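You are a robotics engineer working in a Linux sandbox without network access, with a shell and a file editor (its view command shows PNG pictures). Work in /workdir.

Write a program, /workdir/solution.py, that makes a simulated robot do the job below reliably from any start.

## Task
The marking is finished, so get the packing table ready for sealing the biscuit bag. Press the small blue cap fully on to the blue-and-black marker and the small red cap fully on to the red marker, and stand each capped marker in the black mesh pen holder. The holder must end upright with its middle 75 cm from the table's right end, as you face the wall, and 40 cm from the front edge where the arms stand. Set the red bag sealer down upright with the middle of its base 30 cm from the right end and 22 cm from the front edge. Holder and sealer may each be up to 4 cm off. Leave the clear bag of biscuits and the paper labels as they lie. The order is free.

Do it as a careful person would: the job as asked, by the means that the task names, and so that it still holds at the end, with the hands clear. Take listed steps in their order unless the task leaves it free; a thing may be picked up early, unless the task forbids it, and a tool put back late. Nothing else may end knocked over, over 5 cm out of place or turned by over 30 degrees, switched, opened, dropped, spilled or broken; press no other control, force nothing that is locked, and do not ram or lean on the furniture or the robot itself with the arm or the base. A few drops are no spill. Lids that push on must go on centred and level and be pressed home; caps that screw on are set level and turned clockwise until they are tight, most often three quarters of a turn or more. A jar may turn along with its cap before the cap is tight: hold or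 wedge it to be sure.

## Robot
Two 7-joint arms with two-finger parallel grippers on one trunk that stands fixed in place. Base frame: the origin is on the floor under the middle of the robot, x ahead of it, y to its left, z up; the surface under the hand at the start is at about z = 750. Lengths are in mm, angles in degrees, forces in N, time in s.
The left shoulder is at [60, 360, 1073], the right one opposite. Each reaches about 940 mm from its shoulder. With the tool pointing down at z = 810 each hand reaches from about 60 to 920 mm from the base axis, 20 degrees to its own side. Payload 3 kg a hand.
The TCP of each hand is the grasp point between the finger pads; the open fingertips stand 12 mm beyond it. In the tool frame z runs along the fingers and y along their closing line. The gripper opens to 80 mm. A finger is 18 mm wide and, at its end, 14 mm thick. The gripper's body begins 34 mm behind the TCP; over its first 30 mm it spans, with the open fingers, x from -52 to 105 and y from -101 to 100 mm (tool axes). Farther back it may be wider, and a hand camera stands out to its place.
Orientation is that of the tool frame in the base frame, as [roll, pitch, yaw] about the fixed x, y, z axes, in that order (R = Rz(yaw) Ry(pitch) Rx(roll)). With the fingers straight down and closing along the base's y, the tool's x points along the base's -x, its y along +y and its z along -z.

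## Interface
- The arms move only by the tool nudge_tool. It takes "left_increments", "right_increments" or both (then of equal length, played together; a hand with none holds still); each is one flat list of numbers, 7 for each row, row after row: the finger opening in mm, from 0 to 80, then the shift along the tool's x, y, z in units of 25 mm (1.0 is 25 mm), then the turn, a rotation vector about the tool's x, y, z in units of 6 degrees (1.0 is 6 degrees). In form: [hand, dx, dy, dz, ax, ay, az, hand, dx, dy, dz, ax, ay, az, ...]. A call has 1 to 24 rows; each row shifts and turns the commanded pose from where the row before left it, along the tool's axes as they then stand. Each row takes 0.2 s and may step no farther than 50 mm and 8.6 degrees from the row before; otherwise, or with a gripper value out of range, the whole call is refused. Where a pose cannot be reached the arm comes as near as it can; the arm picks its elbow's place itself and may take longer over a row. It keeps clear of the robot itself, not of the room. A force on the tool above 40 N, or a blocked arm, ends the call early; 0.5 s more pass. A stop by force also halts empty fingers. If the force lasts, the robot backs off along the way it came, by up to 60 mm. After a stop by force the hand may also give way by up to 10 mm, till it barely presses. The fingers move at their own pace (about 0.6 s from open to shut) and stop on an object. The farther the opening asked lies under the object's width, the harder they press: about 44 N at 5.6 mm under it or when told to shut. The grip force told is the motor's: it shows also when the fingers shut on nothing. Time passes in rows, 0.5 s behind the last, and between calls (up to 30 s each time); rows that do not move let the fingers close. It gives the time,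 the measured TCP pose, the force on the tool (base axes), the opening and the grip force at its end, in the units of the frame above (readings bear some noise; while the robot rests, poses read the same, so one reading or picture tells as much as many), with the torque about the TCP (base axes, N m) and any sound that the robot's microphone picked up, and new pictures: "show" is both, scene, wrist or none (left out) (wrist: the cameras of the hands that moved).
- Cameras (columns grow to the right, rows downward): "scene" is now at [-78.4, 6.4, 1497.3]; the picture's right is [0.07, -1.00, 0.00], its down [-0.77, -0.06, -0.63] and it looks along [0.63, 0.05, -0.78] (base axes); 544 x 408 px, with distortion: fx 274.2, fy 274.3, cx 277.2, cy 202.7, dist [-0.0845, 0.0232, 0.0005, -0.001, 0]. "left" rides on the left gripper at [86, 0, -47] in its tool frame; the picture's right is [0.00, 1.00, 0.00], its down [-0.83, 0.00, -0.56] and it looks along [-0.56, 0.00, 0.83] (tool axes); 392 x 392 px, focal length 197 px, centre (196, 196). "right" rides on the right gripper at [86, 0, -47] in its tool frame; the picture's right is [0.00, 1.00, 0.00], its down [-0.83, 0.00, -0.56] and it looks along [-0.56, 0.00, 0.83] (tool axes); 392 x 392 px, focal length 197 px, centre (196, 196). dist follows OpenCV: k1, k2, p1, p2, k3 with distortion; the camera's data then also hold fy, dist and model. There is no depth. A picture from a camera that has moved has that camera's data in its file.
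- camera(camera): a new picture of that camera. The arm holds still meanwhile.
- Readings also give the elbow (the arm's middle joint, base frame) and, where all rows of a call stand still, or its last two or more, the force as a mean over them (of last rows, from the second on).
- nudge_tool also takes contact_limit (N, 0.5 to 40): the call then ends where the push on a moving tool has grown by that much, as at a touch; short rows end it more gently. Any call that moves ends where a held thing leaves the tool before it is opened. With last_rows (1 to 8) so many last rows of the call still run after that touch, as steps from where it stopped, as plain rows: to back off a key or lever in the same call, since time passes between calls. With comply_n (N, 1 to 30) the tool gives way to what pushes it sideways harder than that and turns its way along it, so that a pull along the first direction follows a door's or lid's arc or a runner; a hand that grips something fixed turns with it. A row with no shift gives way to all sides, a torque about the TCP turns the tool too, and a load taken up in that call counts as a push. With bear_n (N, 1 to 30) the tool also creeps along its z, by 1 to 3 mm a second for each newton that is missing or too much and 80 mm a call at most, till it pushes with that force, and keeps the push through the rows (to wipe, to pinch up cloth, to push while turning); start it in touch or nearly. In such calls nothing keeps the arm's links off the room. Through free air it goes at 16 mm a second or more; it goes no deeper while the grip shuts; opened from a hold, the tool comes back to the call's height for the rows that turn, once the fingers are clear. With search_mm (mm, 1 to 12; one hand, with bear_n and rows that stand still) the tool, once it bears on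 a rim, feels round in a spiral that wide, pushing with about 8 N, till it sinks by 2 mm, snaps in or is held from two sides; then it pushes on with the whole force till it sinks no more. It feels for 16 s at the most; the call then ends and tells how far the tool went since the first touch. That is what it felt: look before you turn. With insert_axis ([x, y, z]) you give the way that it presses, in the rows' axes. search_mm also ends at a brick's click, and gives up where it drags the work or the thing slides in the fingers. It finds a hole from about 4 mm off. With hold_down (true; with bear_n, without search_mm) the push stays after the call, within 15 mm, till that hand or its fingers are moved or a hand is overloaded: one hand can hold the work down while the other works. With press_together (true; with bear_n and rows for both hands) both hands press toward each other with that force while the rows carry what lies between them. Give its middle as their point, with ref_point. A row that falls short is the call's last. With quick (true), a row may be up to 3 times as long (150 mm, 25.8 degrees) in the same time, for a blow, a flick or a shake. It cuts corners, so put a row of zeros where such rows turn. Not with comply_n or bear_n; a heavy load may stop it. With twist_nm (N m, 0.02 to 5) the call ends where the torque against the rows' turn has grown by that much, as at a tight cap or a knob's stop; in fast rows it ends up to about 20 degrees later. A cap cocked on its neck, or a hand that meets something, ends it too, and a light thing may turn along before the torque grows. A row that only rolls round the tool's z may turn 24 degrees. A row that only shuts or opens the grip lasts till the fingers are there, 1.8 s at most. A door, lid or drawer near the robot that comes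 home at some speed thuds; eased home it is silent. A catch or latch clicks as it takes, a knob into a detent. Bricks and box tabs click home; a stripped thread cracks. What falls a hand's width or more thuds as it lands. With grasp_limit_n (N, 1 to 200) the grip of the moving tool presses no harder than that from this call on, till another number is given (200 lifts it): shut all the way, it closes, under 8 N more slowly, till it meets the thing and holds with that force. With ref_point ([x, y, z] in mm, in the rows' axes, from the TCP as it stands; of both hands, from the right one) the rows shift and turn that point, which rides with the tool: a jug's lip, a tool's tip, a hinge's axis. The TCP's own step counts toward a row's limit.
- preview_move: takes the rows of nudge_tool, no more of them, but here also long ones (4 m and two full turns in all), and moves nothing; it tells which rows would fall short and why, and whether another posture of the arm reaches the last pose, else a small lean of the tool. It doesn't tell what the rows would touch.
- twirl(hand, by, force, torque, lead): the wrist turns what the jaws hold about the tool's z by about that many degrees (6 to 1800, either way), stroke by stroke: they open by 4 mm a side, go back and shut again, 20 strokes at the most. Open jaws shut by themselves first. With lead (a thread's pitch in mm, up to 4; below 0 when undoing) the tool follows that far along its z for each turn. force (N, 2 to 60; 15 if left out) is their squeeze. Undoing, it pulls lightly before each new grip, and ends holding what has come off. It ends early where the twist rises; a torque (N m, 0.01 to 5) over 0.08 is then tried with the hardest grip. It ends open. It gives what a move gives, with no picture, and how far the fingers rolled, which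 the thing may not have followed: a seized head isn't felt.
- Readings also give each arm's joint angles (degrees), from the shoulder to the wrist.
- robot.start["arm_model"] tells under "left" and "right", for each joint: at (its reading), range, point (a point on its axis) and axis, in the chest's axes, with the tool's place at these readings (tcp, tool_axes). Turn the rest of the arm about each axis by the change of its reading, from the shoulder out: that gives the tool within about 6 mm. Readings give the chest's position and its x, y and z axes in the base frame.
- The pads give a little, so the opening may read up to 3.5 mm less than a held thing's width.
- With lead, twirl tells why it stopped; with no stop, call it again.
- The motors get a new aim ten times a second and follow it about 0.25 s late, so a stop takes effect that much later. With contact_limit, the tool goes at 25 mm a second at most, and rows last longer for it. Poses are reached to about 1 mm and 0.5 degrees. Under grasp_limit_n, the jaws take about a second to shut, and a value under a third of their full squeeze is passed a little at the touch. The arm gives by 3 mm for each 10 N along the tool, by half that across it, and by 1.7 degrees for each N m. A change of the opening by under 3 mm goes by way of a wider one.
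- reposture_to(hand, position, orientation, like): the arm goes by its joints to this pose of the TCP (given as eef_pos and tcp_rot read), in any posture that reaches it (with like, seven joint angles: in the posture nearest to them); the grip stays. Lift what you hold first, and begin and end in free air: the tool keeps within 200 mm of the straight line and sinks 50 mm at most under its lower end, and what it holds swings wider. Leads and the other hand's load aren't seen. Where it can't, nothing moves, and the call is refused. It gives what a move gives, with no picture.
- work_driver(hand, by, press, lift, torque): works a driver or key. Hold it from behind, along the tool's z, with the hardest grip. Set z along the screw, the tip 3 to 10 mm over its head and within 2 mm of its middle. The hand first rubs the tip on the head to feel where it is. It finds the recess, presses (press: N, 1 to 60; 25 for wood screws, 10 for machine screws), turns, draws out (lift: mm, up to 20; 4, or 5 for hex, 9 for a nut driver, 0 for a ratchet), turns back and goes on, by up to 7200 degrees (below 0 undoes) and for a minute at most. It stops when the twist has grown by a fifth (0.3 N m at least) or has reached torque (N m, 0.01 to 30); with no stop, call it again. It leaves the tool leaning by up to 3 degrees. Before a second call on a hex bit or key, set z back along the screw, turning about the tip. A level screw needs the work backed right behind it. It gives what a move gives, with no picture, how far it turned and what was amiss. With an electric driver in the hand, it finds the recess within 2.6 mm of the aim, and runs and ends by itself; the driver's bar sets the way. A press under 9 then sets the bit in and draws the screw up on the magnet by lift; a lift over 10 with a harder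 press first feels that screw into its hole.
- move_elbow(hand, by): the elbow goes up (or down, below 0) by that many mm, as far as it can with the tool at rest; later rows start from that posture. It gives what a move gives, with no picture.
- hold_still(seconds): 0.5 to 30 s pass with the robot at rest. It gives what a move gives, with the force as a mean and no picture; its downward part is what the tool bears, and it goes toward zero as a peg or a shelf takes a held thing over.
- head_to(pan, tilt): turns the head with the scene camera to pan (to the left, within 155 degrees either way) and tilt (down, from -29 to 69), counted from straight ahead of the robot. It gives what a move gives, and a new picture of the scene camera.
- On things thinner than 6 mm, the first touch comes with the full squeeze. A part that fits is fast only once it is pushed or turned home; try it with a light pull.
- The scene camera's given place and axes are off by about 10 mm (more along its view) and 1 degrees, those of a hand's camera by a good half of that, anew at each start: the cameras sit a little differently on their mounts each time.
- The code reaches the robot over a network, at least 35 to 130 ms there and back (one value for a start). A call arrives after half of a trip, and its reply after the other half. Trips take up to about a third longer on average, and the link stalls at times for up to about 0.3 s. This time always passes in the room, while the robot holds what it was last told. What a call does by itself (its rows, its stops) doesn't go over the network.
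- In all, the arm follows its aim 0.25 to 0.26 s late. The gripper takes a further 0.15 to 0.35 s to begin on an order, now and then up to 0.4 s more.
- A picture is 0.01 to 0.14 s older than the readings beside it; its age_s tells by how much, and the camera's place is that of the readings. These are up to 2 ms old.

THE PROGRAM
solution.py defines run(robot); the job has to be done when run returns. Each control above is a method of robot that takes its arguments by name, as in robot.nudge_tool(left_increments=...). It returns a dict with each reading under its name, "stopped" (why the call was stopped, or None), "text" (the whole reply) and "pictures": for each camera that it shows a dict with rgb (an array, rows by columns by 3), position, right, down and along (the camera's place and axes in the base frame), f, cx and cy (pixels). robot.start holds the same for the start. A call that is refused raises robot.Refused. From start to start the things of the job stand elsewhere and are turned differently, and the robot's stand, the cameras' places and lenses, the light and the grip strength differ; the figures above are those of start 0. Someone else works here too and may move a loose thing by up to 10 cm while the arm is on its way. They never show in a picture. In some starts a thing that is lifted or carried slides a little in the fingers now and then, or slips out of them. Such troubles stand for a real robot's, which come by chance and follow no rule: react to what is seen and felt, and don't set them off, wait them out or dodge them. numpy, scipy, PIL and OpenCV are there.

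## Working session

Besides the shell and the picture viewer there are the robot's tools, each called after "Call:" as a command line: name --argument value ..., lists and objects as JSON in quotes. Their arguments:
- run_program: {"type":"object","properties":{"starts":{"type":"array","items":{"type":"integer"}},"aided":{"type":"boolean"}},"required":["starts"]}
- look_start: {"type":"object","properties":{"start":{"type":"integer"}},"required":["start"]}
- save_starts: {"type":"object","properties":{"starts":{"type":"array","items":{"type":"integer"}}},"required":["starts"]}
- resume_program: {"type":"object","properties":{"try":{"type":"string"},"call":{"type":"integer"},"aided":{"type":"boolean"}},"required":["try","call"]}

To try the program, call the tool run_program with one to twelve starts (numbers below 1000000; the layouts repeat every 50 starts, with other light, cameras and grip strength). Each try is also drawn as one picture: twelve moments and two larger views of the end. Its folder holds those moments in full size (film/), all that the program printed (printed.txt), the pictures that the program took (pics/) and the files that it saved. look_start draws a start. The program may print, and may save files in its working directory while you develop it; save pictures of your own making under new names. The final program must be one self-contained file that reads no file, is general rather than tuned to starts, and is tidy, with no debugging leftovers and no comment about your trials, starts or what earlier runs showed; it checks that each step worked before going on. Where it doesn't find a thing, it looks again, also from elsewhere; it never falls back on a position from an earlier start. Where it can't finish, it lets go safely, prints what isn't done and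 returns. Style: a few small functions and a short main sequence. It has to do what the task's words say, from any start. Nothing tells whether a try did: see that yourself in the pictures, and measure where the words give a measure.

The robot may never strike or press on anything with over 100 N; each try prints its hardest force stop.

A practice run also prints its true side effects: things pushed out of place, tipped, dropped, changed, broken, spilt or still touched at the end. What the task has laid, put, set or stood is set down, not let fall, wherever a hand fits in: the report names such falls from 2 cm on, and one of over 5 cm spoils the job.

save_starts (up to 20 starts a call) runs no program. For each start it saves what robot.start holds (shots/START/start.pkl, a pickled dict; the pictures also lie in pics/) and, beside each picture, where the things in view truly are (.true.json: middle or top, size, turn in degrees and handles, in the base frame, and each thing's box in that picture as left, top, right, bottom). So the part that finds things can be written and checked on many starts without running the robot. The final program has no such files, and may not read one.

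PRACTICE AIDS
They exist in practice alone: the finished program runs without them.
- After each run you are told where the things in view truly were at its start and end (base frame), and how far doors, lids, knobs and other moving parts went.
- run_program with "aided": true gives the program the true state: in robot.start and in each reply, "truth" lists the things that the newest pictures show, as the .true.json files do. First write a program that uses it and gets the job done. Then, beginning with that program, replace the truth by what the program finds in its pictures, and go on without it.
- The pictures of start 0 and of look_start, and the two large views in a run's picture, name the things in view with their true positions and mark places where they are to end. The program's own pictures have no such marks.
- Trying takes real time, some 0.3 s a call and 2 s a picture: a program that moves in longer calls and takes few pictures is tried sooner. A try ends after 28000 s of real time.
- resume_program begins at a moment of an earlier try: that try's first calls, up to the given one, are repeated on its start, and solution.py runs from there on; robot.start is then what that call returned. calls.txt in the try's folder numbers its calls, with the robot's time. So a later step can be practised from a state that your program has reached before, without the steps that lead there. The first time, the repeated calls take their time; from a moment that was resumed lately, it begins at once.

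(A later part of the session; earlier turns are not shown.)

Call:
run_program --starts '[282773,483974,523854,335869,893488,345520,307634,332581,637871,499509]'

```text
start 282773: the program ran to its end; ended at 264 s after 137 calls; force stops 0; side effects: none; picture: runs/033_start282773/film.png
truly, at the start (base frame, mm): mesh pen holder middle [693.0, 219.0, 796.0], turned 114.0 degrees; packing table top [690.0, 50.0, 750.0], turned -90.0 degrees; blue marker pen middle [405.0, 130.0, 755.0], turned -90.0 degrees; red marker pen middle [535.0, -200.0, 755.0], turned -90.0 degrees; bag sealer middle [703.0, -344.0, 789.0], turned -97.0 degrees; sealer arm middle [712.0, -274.0, 919.0], turned to 0.1 degrees (shut 0.0, open 70.0); red marker cap middle [570.0, -150.0, 763.0], turned -90.0 degrees; pillow biscuit middle [544.0, -56.0, 755.0], turned -102.0 degrees; chocolate tart middle [560.0, -32.0, 766.0], turned -33.0 degrees; pillow biscuit middle [549.0, -36.0, 755.0], turned -68.0 degrees; pillow biscuit middle [534.0, -6.0, 765.0], turned 32.0 degrees; pillow biscuit middle [534.0, -17.0, 755.0], turned -3.0 degrees; pillow biscuit middle [554.0, -10.0, 755.0], turned 20.0 degrees; pillow biscuit middle [584.0, -20.0, 755.0], turned -60.0 degrees; pillow biscuit middle [532.0, 0.0, 755.0], turned 27.0 degrees; pillow biscuit middle [540.0, 16.0, 767.0], turned 23.0 degrees
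truly, at the end (base frame, mm): mesh pen holder middle [745.0, 134.0, 796.0], turned 115.0 degrees; packing table top [690.0, 50.0, 750.0], turned -90.0 degrees; blue marker pen middle [731.0, 96.0, 818.0], turned 159.0 degrees; red marker pen middle [759.0, 170.0, 818.0], turned -23.0 degrees; bag sealer middle [566.0, -325.0, 789.0], turned -97.0 degrees; sealer arm middle [575.0, -255.0, 920.0], turned to -0.0 degrees (shut 0.0, open 70.0); sticky label middle [570.0, 237.0, 752.0], turned -59.0 degrees; red marker cap middle [764.0, 184.0, 872.0], turned -72.0 degrees; blue marker cap middle [727.0, 84.0, 873.0], turned -87.0 degrees; sealer timer dial middle [550.0, -452.0, 780.0], turned to 77.1 degrees (shut 0.0, open 270.0); pillow biscuit middle [540.0, 16.0, 767.0], turned 23.0 degrees; pillow biscuit middle [544.0, -56.0, 755.0], turned -102.0 degrees; chocolate tart middle [560.0, -32.0, 766.0], turned -33.0 degrees; pillow biscuit middle [509.0, 21.0, 755.0], turned -69.0 degrees; pillow biscuit middle [527.0, 15.0, 755.0], turned 16.0 degrees; chocolate tart middle [554.0, 18.0, 756.0], turned -72.0 degrees
truly, parts that move: sealer arm turns from 0 (shut) to 70 (open) degrees: 0.1 at the start, -0 to 0.1 on the way, -0 at the end; sealer timer dial turns from 0 (shut) to 270 (open) degrees: 77.1 at the start, 77.1 to 77.1 on the way, 77.1 at the end; sealer switch pin slides from 0 (shut) to 5 (open) mm: -0 at the start, -0 to -0 on the way, -0 at the end
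The table is ready.
calls 137 pics 30 cpu 25

start 483974: the program ran to its end; ended at 283 s after 144 calls; force stops 0; side effects: none; picture: runs/033_start483974/film.png
truly, at the start (base frame, mm): mesh pen holder middle [641.0, 243.0, 796.0], turned 148.0 degrees; packing table top [640.0, 100.0, 750.0], turned -90.0 degrees; blue marker pen middle [355.0, 180.0, 755.0], turned -90.0 degrees; red marker pen middle [485.0, -150.0, 755.0], turned -90.0 degrees; bag sealer middle [727.0, -267.0, 789.0], turned -70.0 degrees; sealer arm middle [702.0, -201.0, 920.0], turned to 0.0 degrees (shut 0.0, open 70.0); blue marker cap middle [550.0, 200.0, 763.0], turned -90.0 degrees; red marker cap middle [520.0, -100.0, 763.0], turned -90.0 degrees; sticky label middle [520.0, 287.0, 752.0], turned -59.0 degrees; backing paper middle [520.0, 287.0, 750.0], turned -59.0 degrees; chocolate tart middle [510.0, 18.0, 766.0], turned -33.0 degrees; pillow biscuit middle [494.0, -6.0, 755.0], turned -102.0 degrees; pillow biscuit middle [499.0, 14.0, 755.0], turned -68.0 degrees; pillow biscuit middle [514.0, 27.0, 755.0], turned 17.0 degrees; pillow biscuit middle [534.0, 30.0, 755.0], turned -60.0 degrees; pillow biscuit middle [484.0, 44.0, 765.0], turned 32.0 degrees
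truly, at the end (base frame, mm): mesh pen holder middle [697.0, 180.0, 796.0], turned 148.0 degrees; packing table top [640.0, 100.0, 750.0], turned -90.0 degrees; blue marker pen middle [659.0, 172.0, 818.0], turned 159.0 degrees; red marker pen middle [689.0, 218.0, 818.0], turned -18.0 degrees; bag sealer middle [522.0, -278.0, 789.0], turned -70.0 degrees; sealer arm middle [498.0, -213.0, 919.0], turned to 0.6 degrees (shut 0.0, open 70.0); blue marker cap middle [645.0, 168.0, 872.0], turned -85.0 degrees; red marker cap middle [685.0, 232.0, 872.0], turned -67.0 degrees; sticky label middle [520.0, 287.0, 752.0], turned -59.0 degrees; sealer timer dial middle [566.0, -398.0, 780.0], turned to 77.1 degrees (shut 0.0, open 270.0); pillow biscuit middle [490.0, 66.0, 767.0], turned 23.0 degrees; pillow biscuit middle [459.0, 71.0, 755.0], turned -69.0 degrees; chocolate tart middle [504.0, 68.0, 756.0], turned -72.0 degrees; pillow biscuit middle [477.0, 65.0, 755.0], turned 16.0 degrees; pillow biscuit middle [484.0, 44.0, 765.0], turned 32.0 degrees; pillow biscuit middle [537.0, 54.0, 755.0], turned -52.0 degrees
truly, parts that move: sealer arm turns from 0 (shut) to 70 (open) degrees: 0 at the start, 0 to 0.6 on the way, 0.6 at the end; sealer timer dial turns from 0 (shut) to 270 (open) degrees: 77.1 at the start, 77.1 to 77.1 on the way, 77.1 at the end
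The table is ready.
calls 144 pics 30 cpu 23

start 523854: the program ran to its end; ended at 270 s after 134 calls; force stops 0; side effects: none; picture: runs/033_start523854/film.png
truly, at the start (base frame, mm): mesh pen holder middle [702.0, 353.0, 796.0], turned 106.0 degrees; packing table top [690.0, 50.0, 750.0], turned -90.0 degrees; blue marker pen middle [405.0, 130.0, 755.0], turned -90.0 degrees; red marker pen middle [535.0, -200.0, 755.0], turned -90.0 degrees; bag sealer middle [748.0, -262.0, 789.0], turned -79.0 degrees; sealer arm middle [735.0, -193.0, 919.0], turned to 0.1 degrees (shut 0.0, open 70.0); red marker cap middle [570.0, -150.0, 763.0], turned -90.0 degrees; sticky label middle [570.0, 237.0, 752.0], turned -59.0 degrees; blue marker cap middle [600.0, 150.0, 763.0], turned -90.0 degrees; chocolate tart middle [560.0, -32.0, 766.0], turned -33.0 degrees; pillow biscuit middle [544.0, -56.0, 755.0], turned -102.0 degrees; pillow biscuit middle [569.0, -39.0, 755.0], turned -11.0 degrees; pillow biscuit middle [540.0, 16.0, 767.0], turned 23.0 degrees; pillow biscuit middle [549.0, -36.0, 755.0], turned -68.0 degrees; pillow biscuit middle [584.0, -20.0, 755.0], turned -60.0 degrees; pillow biscuit middle [509.0, 21.0, 755.0], turned -69.0 degrees
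truly, at the end (base frame, mm): mesh pen holder middle [751.0, 134.0, 796.0], turned 106.0 degrees; packing table top [690.0, 50.0, 750.0], turned -90.0 degrees; blue marker pen middle [717.0, 153.0, 818.0], turned -165.0 degrees; red marker pen middle [732.0, 100.0, 818.0], turned -36.0 degrees; bag sealer middle [575.0, -326.0, 789.0], turned -79.0 degrees; sealer arm middle [562.0, -258.0, 919.0], turned to 0.8 degrees (shut 0.0, open 70.0); blue marker cap middle [704.0, 160.0, 872.0], turned -69.0 degrees; sticky label middle [570.0, 237.0, 752.0], turned -59.0 degrees; red marker cap middle [724.0, 87.0, 872.0], turned -82.0 degrees; pillow biscuit middle [540.0, 16.0, 767.0], turned 23.0 degrees; pillow biscuit middle [544.0, -56.0, 755.0], turned -102.0 degrees; pillow biscuit middle [509.0, 21.0, 755.0], turned -69.0 degrees; chocolate tart middle [560.0, -32.0, 766.0], turned -33.0 degrees; pillow biscuit middle [527.0, 15.0, 755.0], turned 16.0 degrees; chocolate tart middle [554.0, 18.0, 756.0], turned -72.0 degrees
truly, parts that move: sealer arm turns from 0 (shut) to 70 (open) degrees: 0.1 at the start, -0 to 0.8 on the way, 0.8 at the end; sealer timer dial turns from 0 (shut) to 270 (open) degrees: 77.1 at the start, 77.1 to 77.1 on the way, 77.1 at the end
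The table is ready.
calls 134 pics 30 cpu 28

start 335869: the program ran to its end; ended at 268 s after 142 calls; force stops 0; side effects: none; picture: runs/033_start335869/film.png
truly, at the start (base frame, mm): mesh pen holder middle [689.0, 356.0, 796.0], turned 11.0 degrees; packing table top [690.0, 100.0, 750.0], turned -90.0 degrees; blue marker pen middle [405.0, 180.0, 755.0], turned -90.0 degrees; red marker pen middle [535.0, -150.0, 755.0], turned -90.0 degrees; bag sealer middle [711.0, -289.0, 789.0], turned -107.0 degrees; sealer arm middle [731.0, -222.0, 919.0], turned to 0.1 degrees (shut 0.0, open 70.0); red marker cap middle [570.0, -100.0, 763.0], turned -90.0 degrees; sticky label middle [569.0, 287.0, 752.0], turned -59.0 degrees; backing paper middle [569.0, 287.0, 750.0], turned -59.0 degrees; pillow biscuit middle [544.0, -6.0, 755.0], turned -102.0 degrees; blue marker cap middle [600.0, 200.0, 763.0], turned -90.0 degrees; chocolate tart middle [560.0, 18.0, 766.0], turned -33.0 degrees; pillow biscuit middle [549.0, 14.0, 755.0], turned -68.0 degrees; pillow biscuit middle [534.0, 44.0, 765.0], turned 32.0 degrees; pillow biscuit middle [534.0, 33.0, 755.0], turned -3.0 degrees; pillow biscuit middle [584.0, 30.0, 755.0], turned -60.0 degrees
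truly, at the end (base frame, mm): mesh pen holder middle [749.0, 186.0, 796.0], turned 12.0 degrees; packing table top [690.0, 100.0, 750.0], turned -90.0 degrees; blue marker pen middle [717.0, 208.0, 818.0], turned -174.0 degrees; red marker pen middle [728.0, 154.0, 818.0], turned -6.0 degrees; bag sealer middle [568.0, -268.0, 789.0], turned -107.0 degrees; sealer arm middle [588.0, -201.0, 919.0], turned to 0.1 degrees (shut 0.0, open 70.0); blue marker cap middle [704.0, 215.0, 872.0], turned -70.0 degrees; sticky label middle [569.0, 287.0, 752.0], turned -59.0 degrees; red marker cap middle [719.0, 141.0, 872.0], turned -55.0 degrees; sealer timer dial middle [531.0, -391.0, 780.0], turned to 77.1 degrees (shut 0.0, open 270.0); pillow biscuit middle [540.0, 66.0, 767.0], turned 23.0 degrees; pillow biscuit middle [509.0, 71.0, 755.0], turned -69.0 degrees; pillow biscuit middle [527.0, 65.0, 755.0], turned 16.0 degrees; chocolate tart middle [554.0, 68.0, 756.0], turned -72.0 degrees; pillow biscuit middle [534.0, 44.0, 765.0], turned 32.0 degrees; pillow biscuit middle [532.0, 50.0, 755.0], turned 27.0 degrees
truly, parts that move: sealer arm turns from 0 (shut) to 70 (open) degrees: 0.1 at the start, -0 to 0.4 on the way, 0.1 at the end; sealer timer dial turns from 0 (shut) to 270 (open) degrees: 77.1 at the start, 77.1 to 77.1 on the way, 77.1 at the end; sealer switch pin slides from 0 (shut) to 5 (open) mm: -0 at the start, -0 to -0 on the way, -0 at the end
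The table is ready.
calls 142 pics 30 cpu 24

start 893488: the program ran to its end; ended at 281 s after 147 calls; force stops 0; side effects: none; picture: runs/033_start893488/film.png
truly, at the start (base frame, mm): mesh pen holder middle [646.0, 274.0, 796.0], turned -27.0 degrees; packing table top [640.0, 0.0, 750.0], turned -90.0 degrees; blue marker pen middle [355.0, 80.0, 755.0], turned -89.0 degrees; red marker pen middle [485.0, -250.0, 755.0], turned -90.0 degrees; bag sealer middle [737.0, -336.0, 789.0], turned -57.0 degrees; sealer arm middle [698.0, -277.0, 919.0], turned to 0.1 degrees (shut 0.0, open 70.0); red marker cap middle [520.0, -200.0, 763.0], turned -90.0 degrees; sticky label middle [520.0, 187.0, 752.0], turned -59.0 degrees; backing paper middle [520.0, 187.0, 750.0], turned -59.0 degrees; blue marker cap middle [550.0, 100.0, 763.0], turned -90.0 degrees; pillow biscuit middle [494.0, -106.0, 755.0], turned -102.0 degrees; chocolate tart middle [510.0, -82.0, 766.0], turned -33.0 degrees; pillow biscuit middle [484.0, -56.0, 765.0], turned 32.0 degrees; pillow biscuit middle [484.0, -67.0, 755.0], turned -3.0 degrees; pillow biscuit middle [490.0, -34.0, 767.0], turned 23.0 degrees; pillow biscuit middle [522.0, -55.0, 755.0], turned -2.0 degrees
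truly, at the end (base frame, mm): mesh pen holder middle [701.0, 89.0, 796.0], turned -26.0 degrees; packing table top [640.0, 0.0, 750.0], turned -90.0 degrees; blue marker pen middle [690.0, 125.0, 818.0], turned 172.0 degrees; red marker pen middle [666.0, 76.0, 818.0], turned -15.0 degrees; bag sealer middle [527.0, -366.0, 789.0], turned -57.0 degrees; sealer arm middle [489.0, -308.0, 919.0], turned to 0.7 degrees (shut 0.0, open 70.0); blue marker cap middle [683.0, 140.0, 871.0], turned -79.0 degrees; sticky label middle [520.0, 187.0, 752.0], turned -59.0 degrees; chocolate tart middle [509.0, -81.0, 766.0], turned -37.0 degrees; pillow biscuit middle [519.0, -91.0, 755.0], turned -15.0 degrees; pillow biscuit middle [494.0, -107.0, 755.0], turned -102.0 degrees; pillow biscuit middle [534.0, -71.0, 755.0], turned -60.0 degrees; biscuit bag middle [557.0, -49.0, 755.0]; pillow biscuit middle [522.0, -55.0, 755.0], turned -2.0 degrees; pillow biscuit middle [537.0, -47.0, 755.0], turned -52.0 degrees; pillow biscuit middle [484.0, -56.0, 765.0], turned 32.0 degrees
truly, parts that move: sealer arm turns from 0 (shut) to 70 (open) degrees: 0.1 at the start, 0 to 0.9 on the way, 0.7 at the end; sealer timer dial turns from 0 (shut) to 270 (open) degrees: 77.1 at the start, 77.1 to 77.1 on the way, 77.1 at the end
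The table is ready.
calls 147 pics 31 cpu 25

start 345520: the program ran to its end; ended at 273 s after 141 calls; force stops 0; side effects: none; picture: runs/033_start345520/film.png
truly, at the start (base frame, mm): mesh pen holder middle [661.0, 281.0, 796.0], turned 75.0 degrees; packing table top [690.0, 50.0, 750.0], turned -90.0 degrees; blue marker pen middle [405.0, 130.0, 755.0], turned -90.0 degrees; red marker pen middle [535.0, -200.0, 755.0], turned -90.0 degrees; bag sealer middle [730.0, -278.0, 789.0], turned -56.0 degrees; sealer arm middle [691.0, -220.0, 920.0], turned to 0.1 degrees (shut 0.0, open 70.0); sticky label middle [570.0, 237.0, 752.0], turned -59.0 degrees; red marker cap middle [570.0, -150.0, 763.0], turned -90.0 degrees; blue marker cap middle [600.0, 150.0, 763.0], turned -90.0 degrees; pillow biscuit middle [544.0, -56.0, 755.0], turned -102.0 degrees; chocolate tart middle [560.0, -32.0, 766.0], turned -33.0 degrees; pillow biscuit middle [549.0, -36.0, 755.0], turned -68.0 degrees; pillow biscuit middle [534.0, -6.0, 765.0], turned 32.0 degrees; pillow biscuit middle [584.0, -20.0, 755.0], turned -60.0 degrees; pillow biscuit middle [534.0, -17.0, 755.0], turned -3.0 degrees; pillow biscuit middle [554.0, -10.0, 755.0], turned 20.0 degrees
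truly, at the end (base frame, mm): mesh pen holder middle [752.0, 130.0, 796.0], turned 75.0 degrees; packing table top [690.0, 50.0, 750.0], turned -90.0 degrees; blue marker pen middle [718.0, 111.0, 818.0], turned 155.0 degrees; red marker pen middle [732.0, 163.0, 818.0], turned -32.0 degrees; bag sealer middle [575.0, -325.0, 789.0], turned -57.0 degrees; sealer arm middle [536.0, -267.0, 919.0], turned to 0.3 degrees (shut 0.0, open 70.0); red marker cap middle [725.0, 176.0, 872.0], turned -82.0 degrees; sticky label middle [570.0, 237.0, 752.0], turned -59.0 degrees; blue marker cap middle [705.0, 103.0, 872.0], turned -97.0 degrees; pillow biscuit middle [544.0, -56.0, 755.0], turned -102.0 degrees; pillow biscuit middle [540.0, 16.0, 767.0], turned 23.0 degrees; chocolate tart middle [560.0, -32.0, 766.0], turned -33.0 degrees; pillow biscuit middle [509.0, 21.0, 755.0], turned -69.0 degrees; pillow biscuit middle [527.0, 15.0, 755.0], turned 16.0 degrees; chocolate tart middle [554.0, 18.0, 756.0], turned -72.0 degrees
truly, parts that move: sealer arm turns from 0 (shut) to 70 (open) degrees: 0.1 at the start, -0 to 0.3 on the way, 0.3 at the end; sealer timer dial turns from 0 (shut) to 270 (open) degrees: 77.1 at the start, 77.1 to 77.1 on the way, 77.1 at the end
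The table is ready.
calls 141 pics 30 cpu 25

start 307634: the program ran to its end; ended at 272 s after 138 calls; force stops 0; side effects: none; picture: runs/033_start307634/film.png
truly, at the start (base frame, mm): mesh pen holder middle [589.0, 162.0, 796.0], turned -180.0 degrees; packing table top [640.0, 0.0, 750.0], turned -90.0 degrees; blue marker pen middle [355.0, 80.0, 755.0], turned -90.0 degrees; red marker pen middle [485.0, -250.0, 755.0], turned -90.0 degrees; bag sealer middle [673.0, -337.0, 789.0], turned -73.0 degrees; sealer arm middle [653.0, -270.0, 919.0], turned to 0.1 degrees (shut 0.0, open 70.0); blue marker cap middle [550.0, 100.0, 763.0], turned -90.0 degrees; sticky label middle [519.0, 187.0, 752.0], turned -59.0 degrees; backing paper middle [519.0, 187.0, 750.0], turned -59.0 degrees; pillow biscuit middle [490.0, -34.0, 767.0], turned 23.0 degrees; chocolate tart middle [504.0, -32.0, 756.0], turned -72.0 degrees; biscuit bag middle [557.0, -49.0, 755.0]; pillow biscuit middle [537.0, -46.0, 755.0], turned -52.0 degrees; pillow biscuit middle [522.0, -55.0, 755.0], turned -2.0 degrees; pillow biscuit middle [477.0, -35.0, 755.0], turned 16.0 degrees; pillow biscuit middle [484.0, -56.0, 765.0], turned 32.0 degrees
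truly, at the end (base frame, mm): mesh pen holder middle [702.0, 87.0, 796.0], turned -179.0 degrees; packing table top [640.0, 0.0, 750.0], turned -90.0 degrees; blue marker pen middle [674.0, 114.0, 818.0], turned 167.0 degrees; red marker pen middle [675.0, 59.0, 818.0], turned -9.0 degrees; bag sealer middle [525.0, -371.0, 789.0], turned -73.0 degrees; sealer arm middle [505.0, -304.0, 919.0], turned to 0.5 degrees (shut 0.0, open 70.0); sticky label middle [519.0, 187.0, 752.0], turned -59.0 degrees; red marker cap middle [665.0, 48.0, 872.0], turned -38.0 degrees; chocolate tart middle [510.0, -82.0, 766.0], turned -33.0 degrees; pillow biscuit middle [494.0, -106.0, 755.0], turned -102.0 degrees; pillow biscuit middle [534.0, -70.0, 755.0], turned -60.0 degrees; biscuit bag middle [557.0, -49.0, 755.0]; pillow biscuit middle [522.0, -55.0, 755.0], turned -2.0 degrees; pillow biscuit middle [537.0, -46.0, 755.0], turned -52.0 degrees; pillow biscuit middle [484.0, -56.0, 765.0], turned 32.0 degrees; pillow biscuit middle [504.0, -60.0, 755.0], turned 20.0 degrees
truly, parts that move: sealer arm turns from 0 (shut) to 70 (open) degrees: 0.1 at the start, -0 to 0.5 on the way, 0.5 at the end; sealer switch pin slides from 0 (shut) to 5 (open) mm: -0 at the start, -0 to -0 on the way, -0 at the end; sealer timer dial turns from 0 (shut) to 270 (open) degrees: 77.1 at the start, 77.1 to 77.1 on the way, 77.1 at the end
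The table is ready.
calls 138 pics 30 cpu 23

start 332581: the program ran to its end; ended at 273 s after 147 calls; force stops 0; side effects: none; picture: runs/033_start332581/film.png
truly, at the start (base frame, mm): mesh pen holder middle [761.0, 224.0, 796.0], turned 54.0 degrees; packing table top [740.0, 50.0, 750.0], turned -90.0 degrees; blue marker pen middle [455.0, 130.0, 755.0], turned -90.0 degrees; red marker pen middle [585.0, -200.0, 755.0], turned -90.0 degrees; bag sealer middle [764.0, -437.0, 789.0], turned -102.0 degrees; sealer arm middle [779.0, -368.0, 919.0], turned to 0.1 degrees (shut 0.0, open 70.0); red marker cap middle [620.0, -150.0, 763.0], turned -90.0 degrees; sticky label middle [619.0, 237.0, 752.0], turned -59.0 degrees; blue marker cap middle [650.0, 150.0, 763.0], turned -90.0 degrees; pillow biscuit middle [594.0, -56.0, 755.0], turned -102.0 degrees; chocolate tart middle [610.0, -32.0, 766.0], turned -33.0 degrees; pillow biscuit middle [590.0, 16.0, 767.0], turned 23.0 degrees; pillow biscuit middle [559.0, 21.0, 755.0], turned -69.0 degrees; chocolate tart middle [604.0, 18.0, 756.0], turned -72.0 degrees; pillow biscuit middle [577.0, 15.0, 755.0], turned 16.0 degrees
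truly, at the end (base frame, mm): mesh pen holder middle [802.0, 130.0, 796.0], turned 54.0 degrees; packing table top [740.0, 50.0, 750.0], turned -90.0 degrees; blue marker pen middle [764.0, 124.0, 818.0], turned 152.0 degrees; red marker pen middle [795.0, 169.0, 818.0], turned 5.0 degrees; bag sealer middle [621.0, -330.0, 789.0], turned -102.0 degrees; sealer arm middle [636.0, -261.0, 920.0], turned to 0.0 degrees (shut 0.0, open 70.0); sticky label middle [619.0, 237.0, 752.0], turned -59.0 degrees; blue marker cap middle [749.0, 121.0, 872.0], turned -88.0 degrees; sealer timer dial middle [593.0, -455.0, 780.0], turned to 77.1 degrees (shut 0.0, open 270.0); red marker cap middle [795.0, 183.0, 872.0], turned -71.0 degrees; pillow biscuit middle [594.0, -56.0, 755.0], turned -102.0 degrees; chocolate tart middle [610.0, -32.0, 766.0], turned -33.0 degrees; pillow biscuit middle [559.0, 21.0, 755.0], turned -69.0 degrees; pillow biscuit middle [590.0, 16.0, 767.0], turned 23.0 degrees; pillow biscuit middle [634.0, -20.0, 755.0], turned -60.0 degrees
truly, parts that move: sealer arm turns from 0 (shut) to 70 (open) degrees: 0.1 at the start, -0 to 0.1 on the way, 0 at the end; sealer timer dial turns from 0 (shut) to 270 (open) degrees: 77.1 at the start, 77.1 to 77.1 on the way, 77.1 at the end; sealer switch pin slides from 0 (shut) to 5 (open) mm: -0 at the start, -0 to -0 on the way, -0 at the end
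The table is ready.
calls 147 pics 30 cpu 25

start 637871: the program ran to its end; ended at 276 s after 144 calls; force stops 0; side effects: none; picture: runs/033_start637871/film.png
truly, at the start (base frame, mm): mesh pen holder middle [630.0, 169.0, 796.0], turned -30.0 degrees; packing table top [640.0, 50.0, 750.0], turned -90.0 degrees; blue marker pen middle [355.0, 130.0, 755.0], turned -90.0 degrees; red marker pen middle [485.0, -200.0, 755.0], turned -90.0 degrees; bag sealer middle [723.0, -385.0, 789.0], turned -29.0 degrees; sealer arm middle [661.0, -351.0, 919.0], turned to 0.1 degrees (shut 0.0, open 70.0); sticky label middle [520.0, 237.0, 752.0], turned -59.0 degrees; backing paper middle [520.0, 237.0, 750.0], turned -59.0 degrees; blue marker cap middle [550.0, 150.0, 763.0], turned -90.0 degrees; red marker cap middle [520.0, -150.0, 763.0], turned -90.0 degrees; chocolate tart middle [510.0, -32.0, 766.0], turned -33.0 degrees; pillow biscuit middle [494.0, -56.0, 755.0], turned -102.0 degrees; pillow biscuit middle [534.0, -20.0, 755.0], turned -60.0 degrees; pillow biscuit middle [514.0, -23.0, 755.0], turned 17.0 degrees; pillow biscuit middle [484.0, -6.0, 765.0], turned 32.0 degrees; pillow biscuit middle [484.0, -17.0, 755.0], turned -3.0 degrees
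truly, at the end (base frame, mm): mesh pen holder middle [696.0, 130.0, 796.0], turned -30.0 degrees; packing table top [640.0, 50.0, 750.0], turned -90.0 degrees; blue marker pen middle [658.0, 119.0, 818.0], turned 157.0 degrees; red marker pen middle [686.0, 167.0, 818.0], turned -12.0 degrees; bag sealer middle [518.0, -323.0, 789.0], turned -29.0 degrees; sealer arm middle [457.0, -289.0, 920.0], turned to 0.0 degrees (shut 0.0, open 70.0); red marker cap middle [682.0, 182.0, 872.0], turned -66.0 degrees; blue marker cap middle [644.0, 117.0, 872.0], turned -84.0 degrees; sticky label middle [520.0, 237.0, 752.0], turned -59.0 degrees; sealer timer dial middle [631.0, -385.0, 780.0], turned to 77.1 degrees (shut 0.0, open 270.0); pillow biscuit middle [490.0, 16.0, 767.0], turned 23.0 degrees; pillow biscuit middle [459.0, 21.0, 755.0], turned -69.0 degrees; chocolate tart middle [504.0, 18.0, 756.0], turned -72.0 degrees; pillow biscuit middle [477.0, 15.0, 755.0], turned 16.0 degrees; chocolate tart middle [510.0, -32.0, 766.0], turned -33.0 degrees; pillow biscuit middle [484.0, -6.0, 765.0], turned 32.0 degrees
truly, parts that move: sealer arm turns from 0 (shut) to 70 (open) degrees: 0.1 at the start, -0 to 0.1 on the way, 0 at the end; sealer timer dial turns from 0 (shut) to 270 (open) degrees: 77.1 at the start, 77.1 to 77.1 on the way, 77.1 at the end
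The table is ready.
calls 144 pics 30 cpu 25

start 499509: the program ran to its end; ended at 261 s after 140 calls; force stops 0; side effects: none; picture: runs/033_start499509/film.png
truly, at the start (base frame, mm): mesh pen holder middle [670.0, 146.0, 796.0], turned 164.0 degrees; packing table top [690.0, 50.0, 750.0], turned -90.0 degrees; blue marker pen middle [405.0, 130.0, 755.0], turned -90.0 degrees; red marker pen middle [535.0, -200.0, 755.0], turned -90.0 degrees; bag sealer middle [657.0, -326.0, 789.0], turned 160.0 degrees; sealer arm middle [723.0, -351.0, 919.0], turned to 0.1 degrees (shut 0.0, open 70.0); sealer timer dial middle [537.0, -281.0, 780.0], turned to 77.1 degrees (shut 0.0, open 270.0); blue marker cap middle [600.0, 150.0, 763.0], turned -90.0 degrees; sticky label middle [569.0, 237.0, 752.0], turned -59.0 degrees; red marker cap middle [570.0, -150.0, 763.0], turned -90.0 degrees; pillow biscuit middle [540.0, 16.0, 767.0], turned 23.0 degrees; chocolate tart middle [554.0, 18.0, 756.0], turned -72.0 degrees; pillow biscuit middle [509.0, 21.0, 755.0], turned -69.0 degrees; pillow biscuit middle [527.0, 15.0, 755.0], turned 16.0 degrees; pillow biscuit middle [534.0, -6.0, 765.0], turned 32.0 degrees; pillow biscuit middle [532.0, 0.0, 755.0], turned 27.0 degrees
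truly, at the end (base frame, mm): mesh pen holder middle [746.0, 134.0, 796.0], turned 164.0 degrees; packing table top [690.0, 50.0, 750.0], turned -90.0 degrees; blue marker pen middle [712.0, 115.0, 818.0], turned 148.0 degrees; red marker pen middle [728.0, 167.0, 818.0], turned -3.0 degrees; bag sealer middle [572.0, -322.0, 789.0], turned 160.0 degrees; sealer arm middle [638.0, -346.0, 920.0], turned to -0.0 degrees (shut 0.0, open 70.0); red marker cap middle [720.0, 181.0, 871.0], turned -52.0 degrees; sticky label middle [569.0, 237.0, 752.0], turned -59.0 degrees; sealer timer dial middle [452.0, -277.0, 780.0], turned to 77.1 degrees (shut 0.0, open 270.0); pillow biscuit middle [544.0, -56.0, 755.0], turned -102.0 degrees; pillow biscuit middle [540.0, 16.0, 767.0], turned 23.0 degrees; chocolate tart middle [560.0, -32.0, 766.0], turned -33.0 degrees; pillow biscuit middle [509.0, 21.0, 755.0], turned -69.0 degrees; pillow biscuit middle [527.0, 15.0, 755.0], turned 16.0 degrees; chocolate tart middle [554.0, 18.0, 756.0], turned -72.0 degrees
truly, parts that move: sealer arm turns from 0 (shut) to 70 (open) degrees: 0.1 at the start, -0 to 0.5 on the way, -0 at the end; sealer timer dial turns from 0 (shut) to 270 (open) degrees: 77.1 at the start, 77.1 to 77.1 on the way, 77.1 at the end; sealer switch pin slides from 0 (shut) to 5 (open) mm: -0 at the start, -0 to -0 on the way, -0 at the end
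The table is ready.
calls 140 pics 30 cpu 27
```

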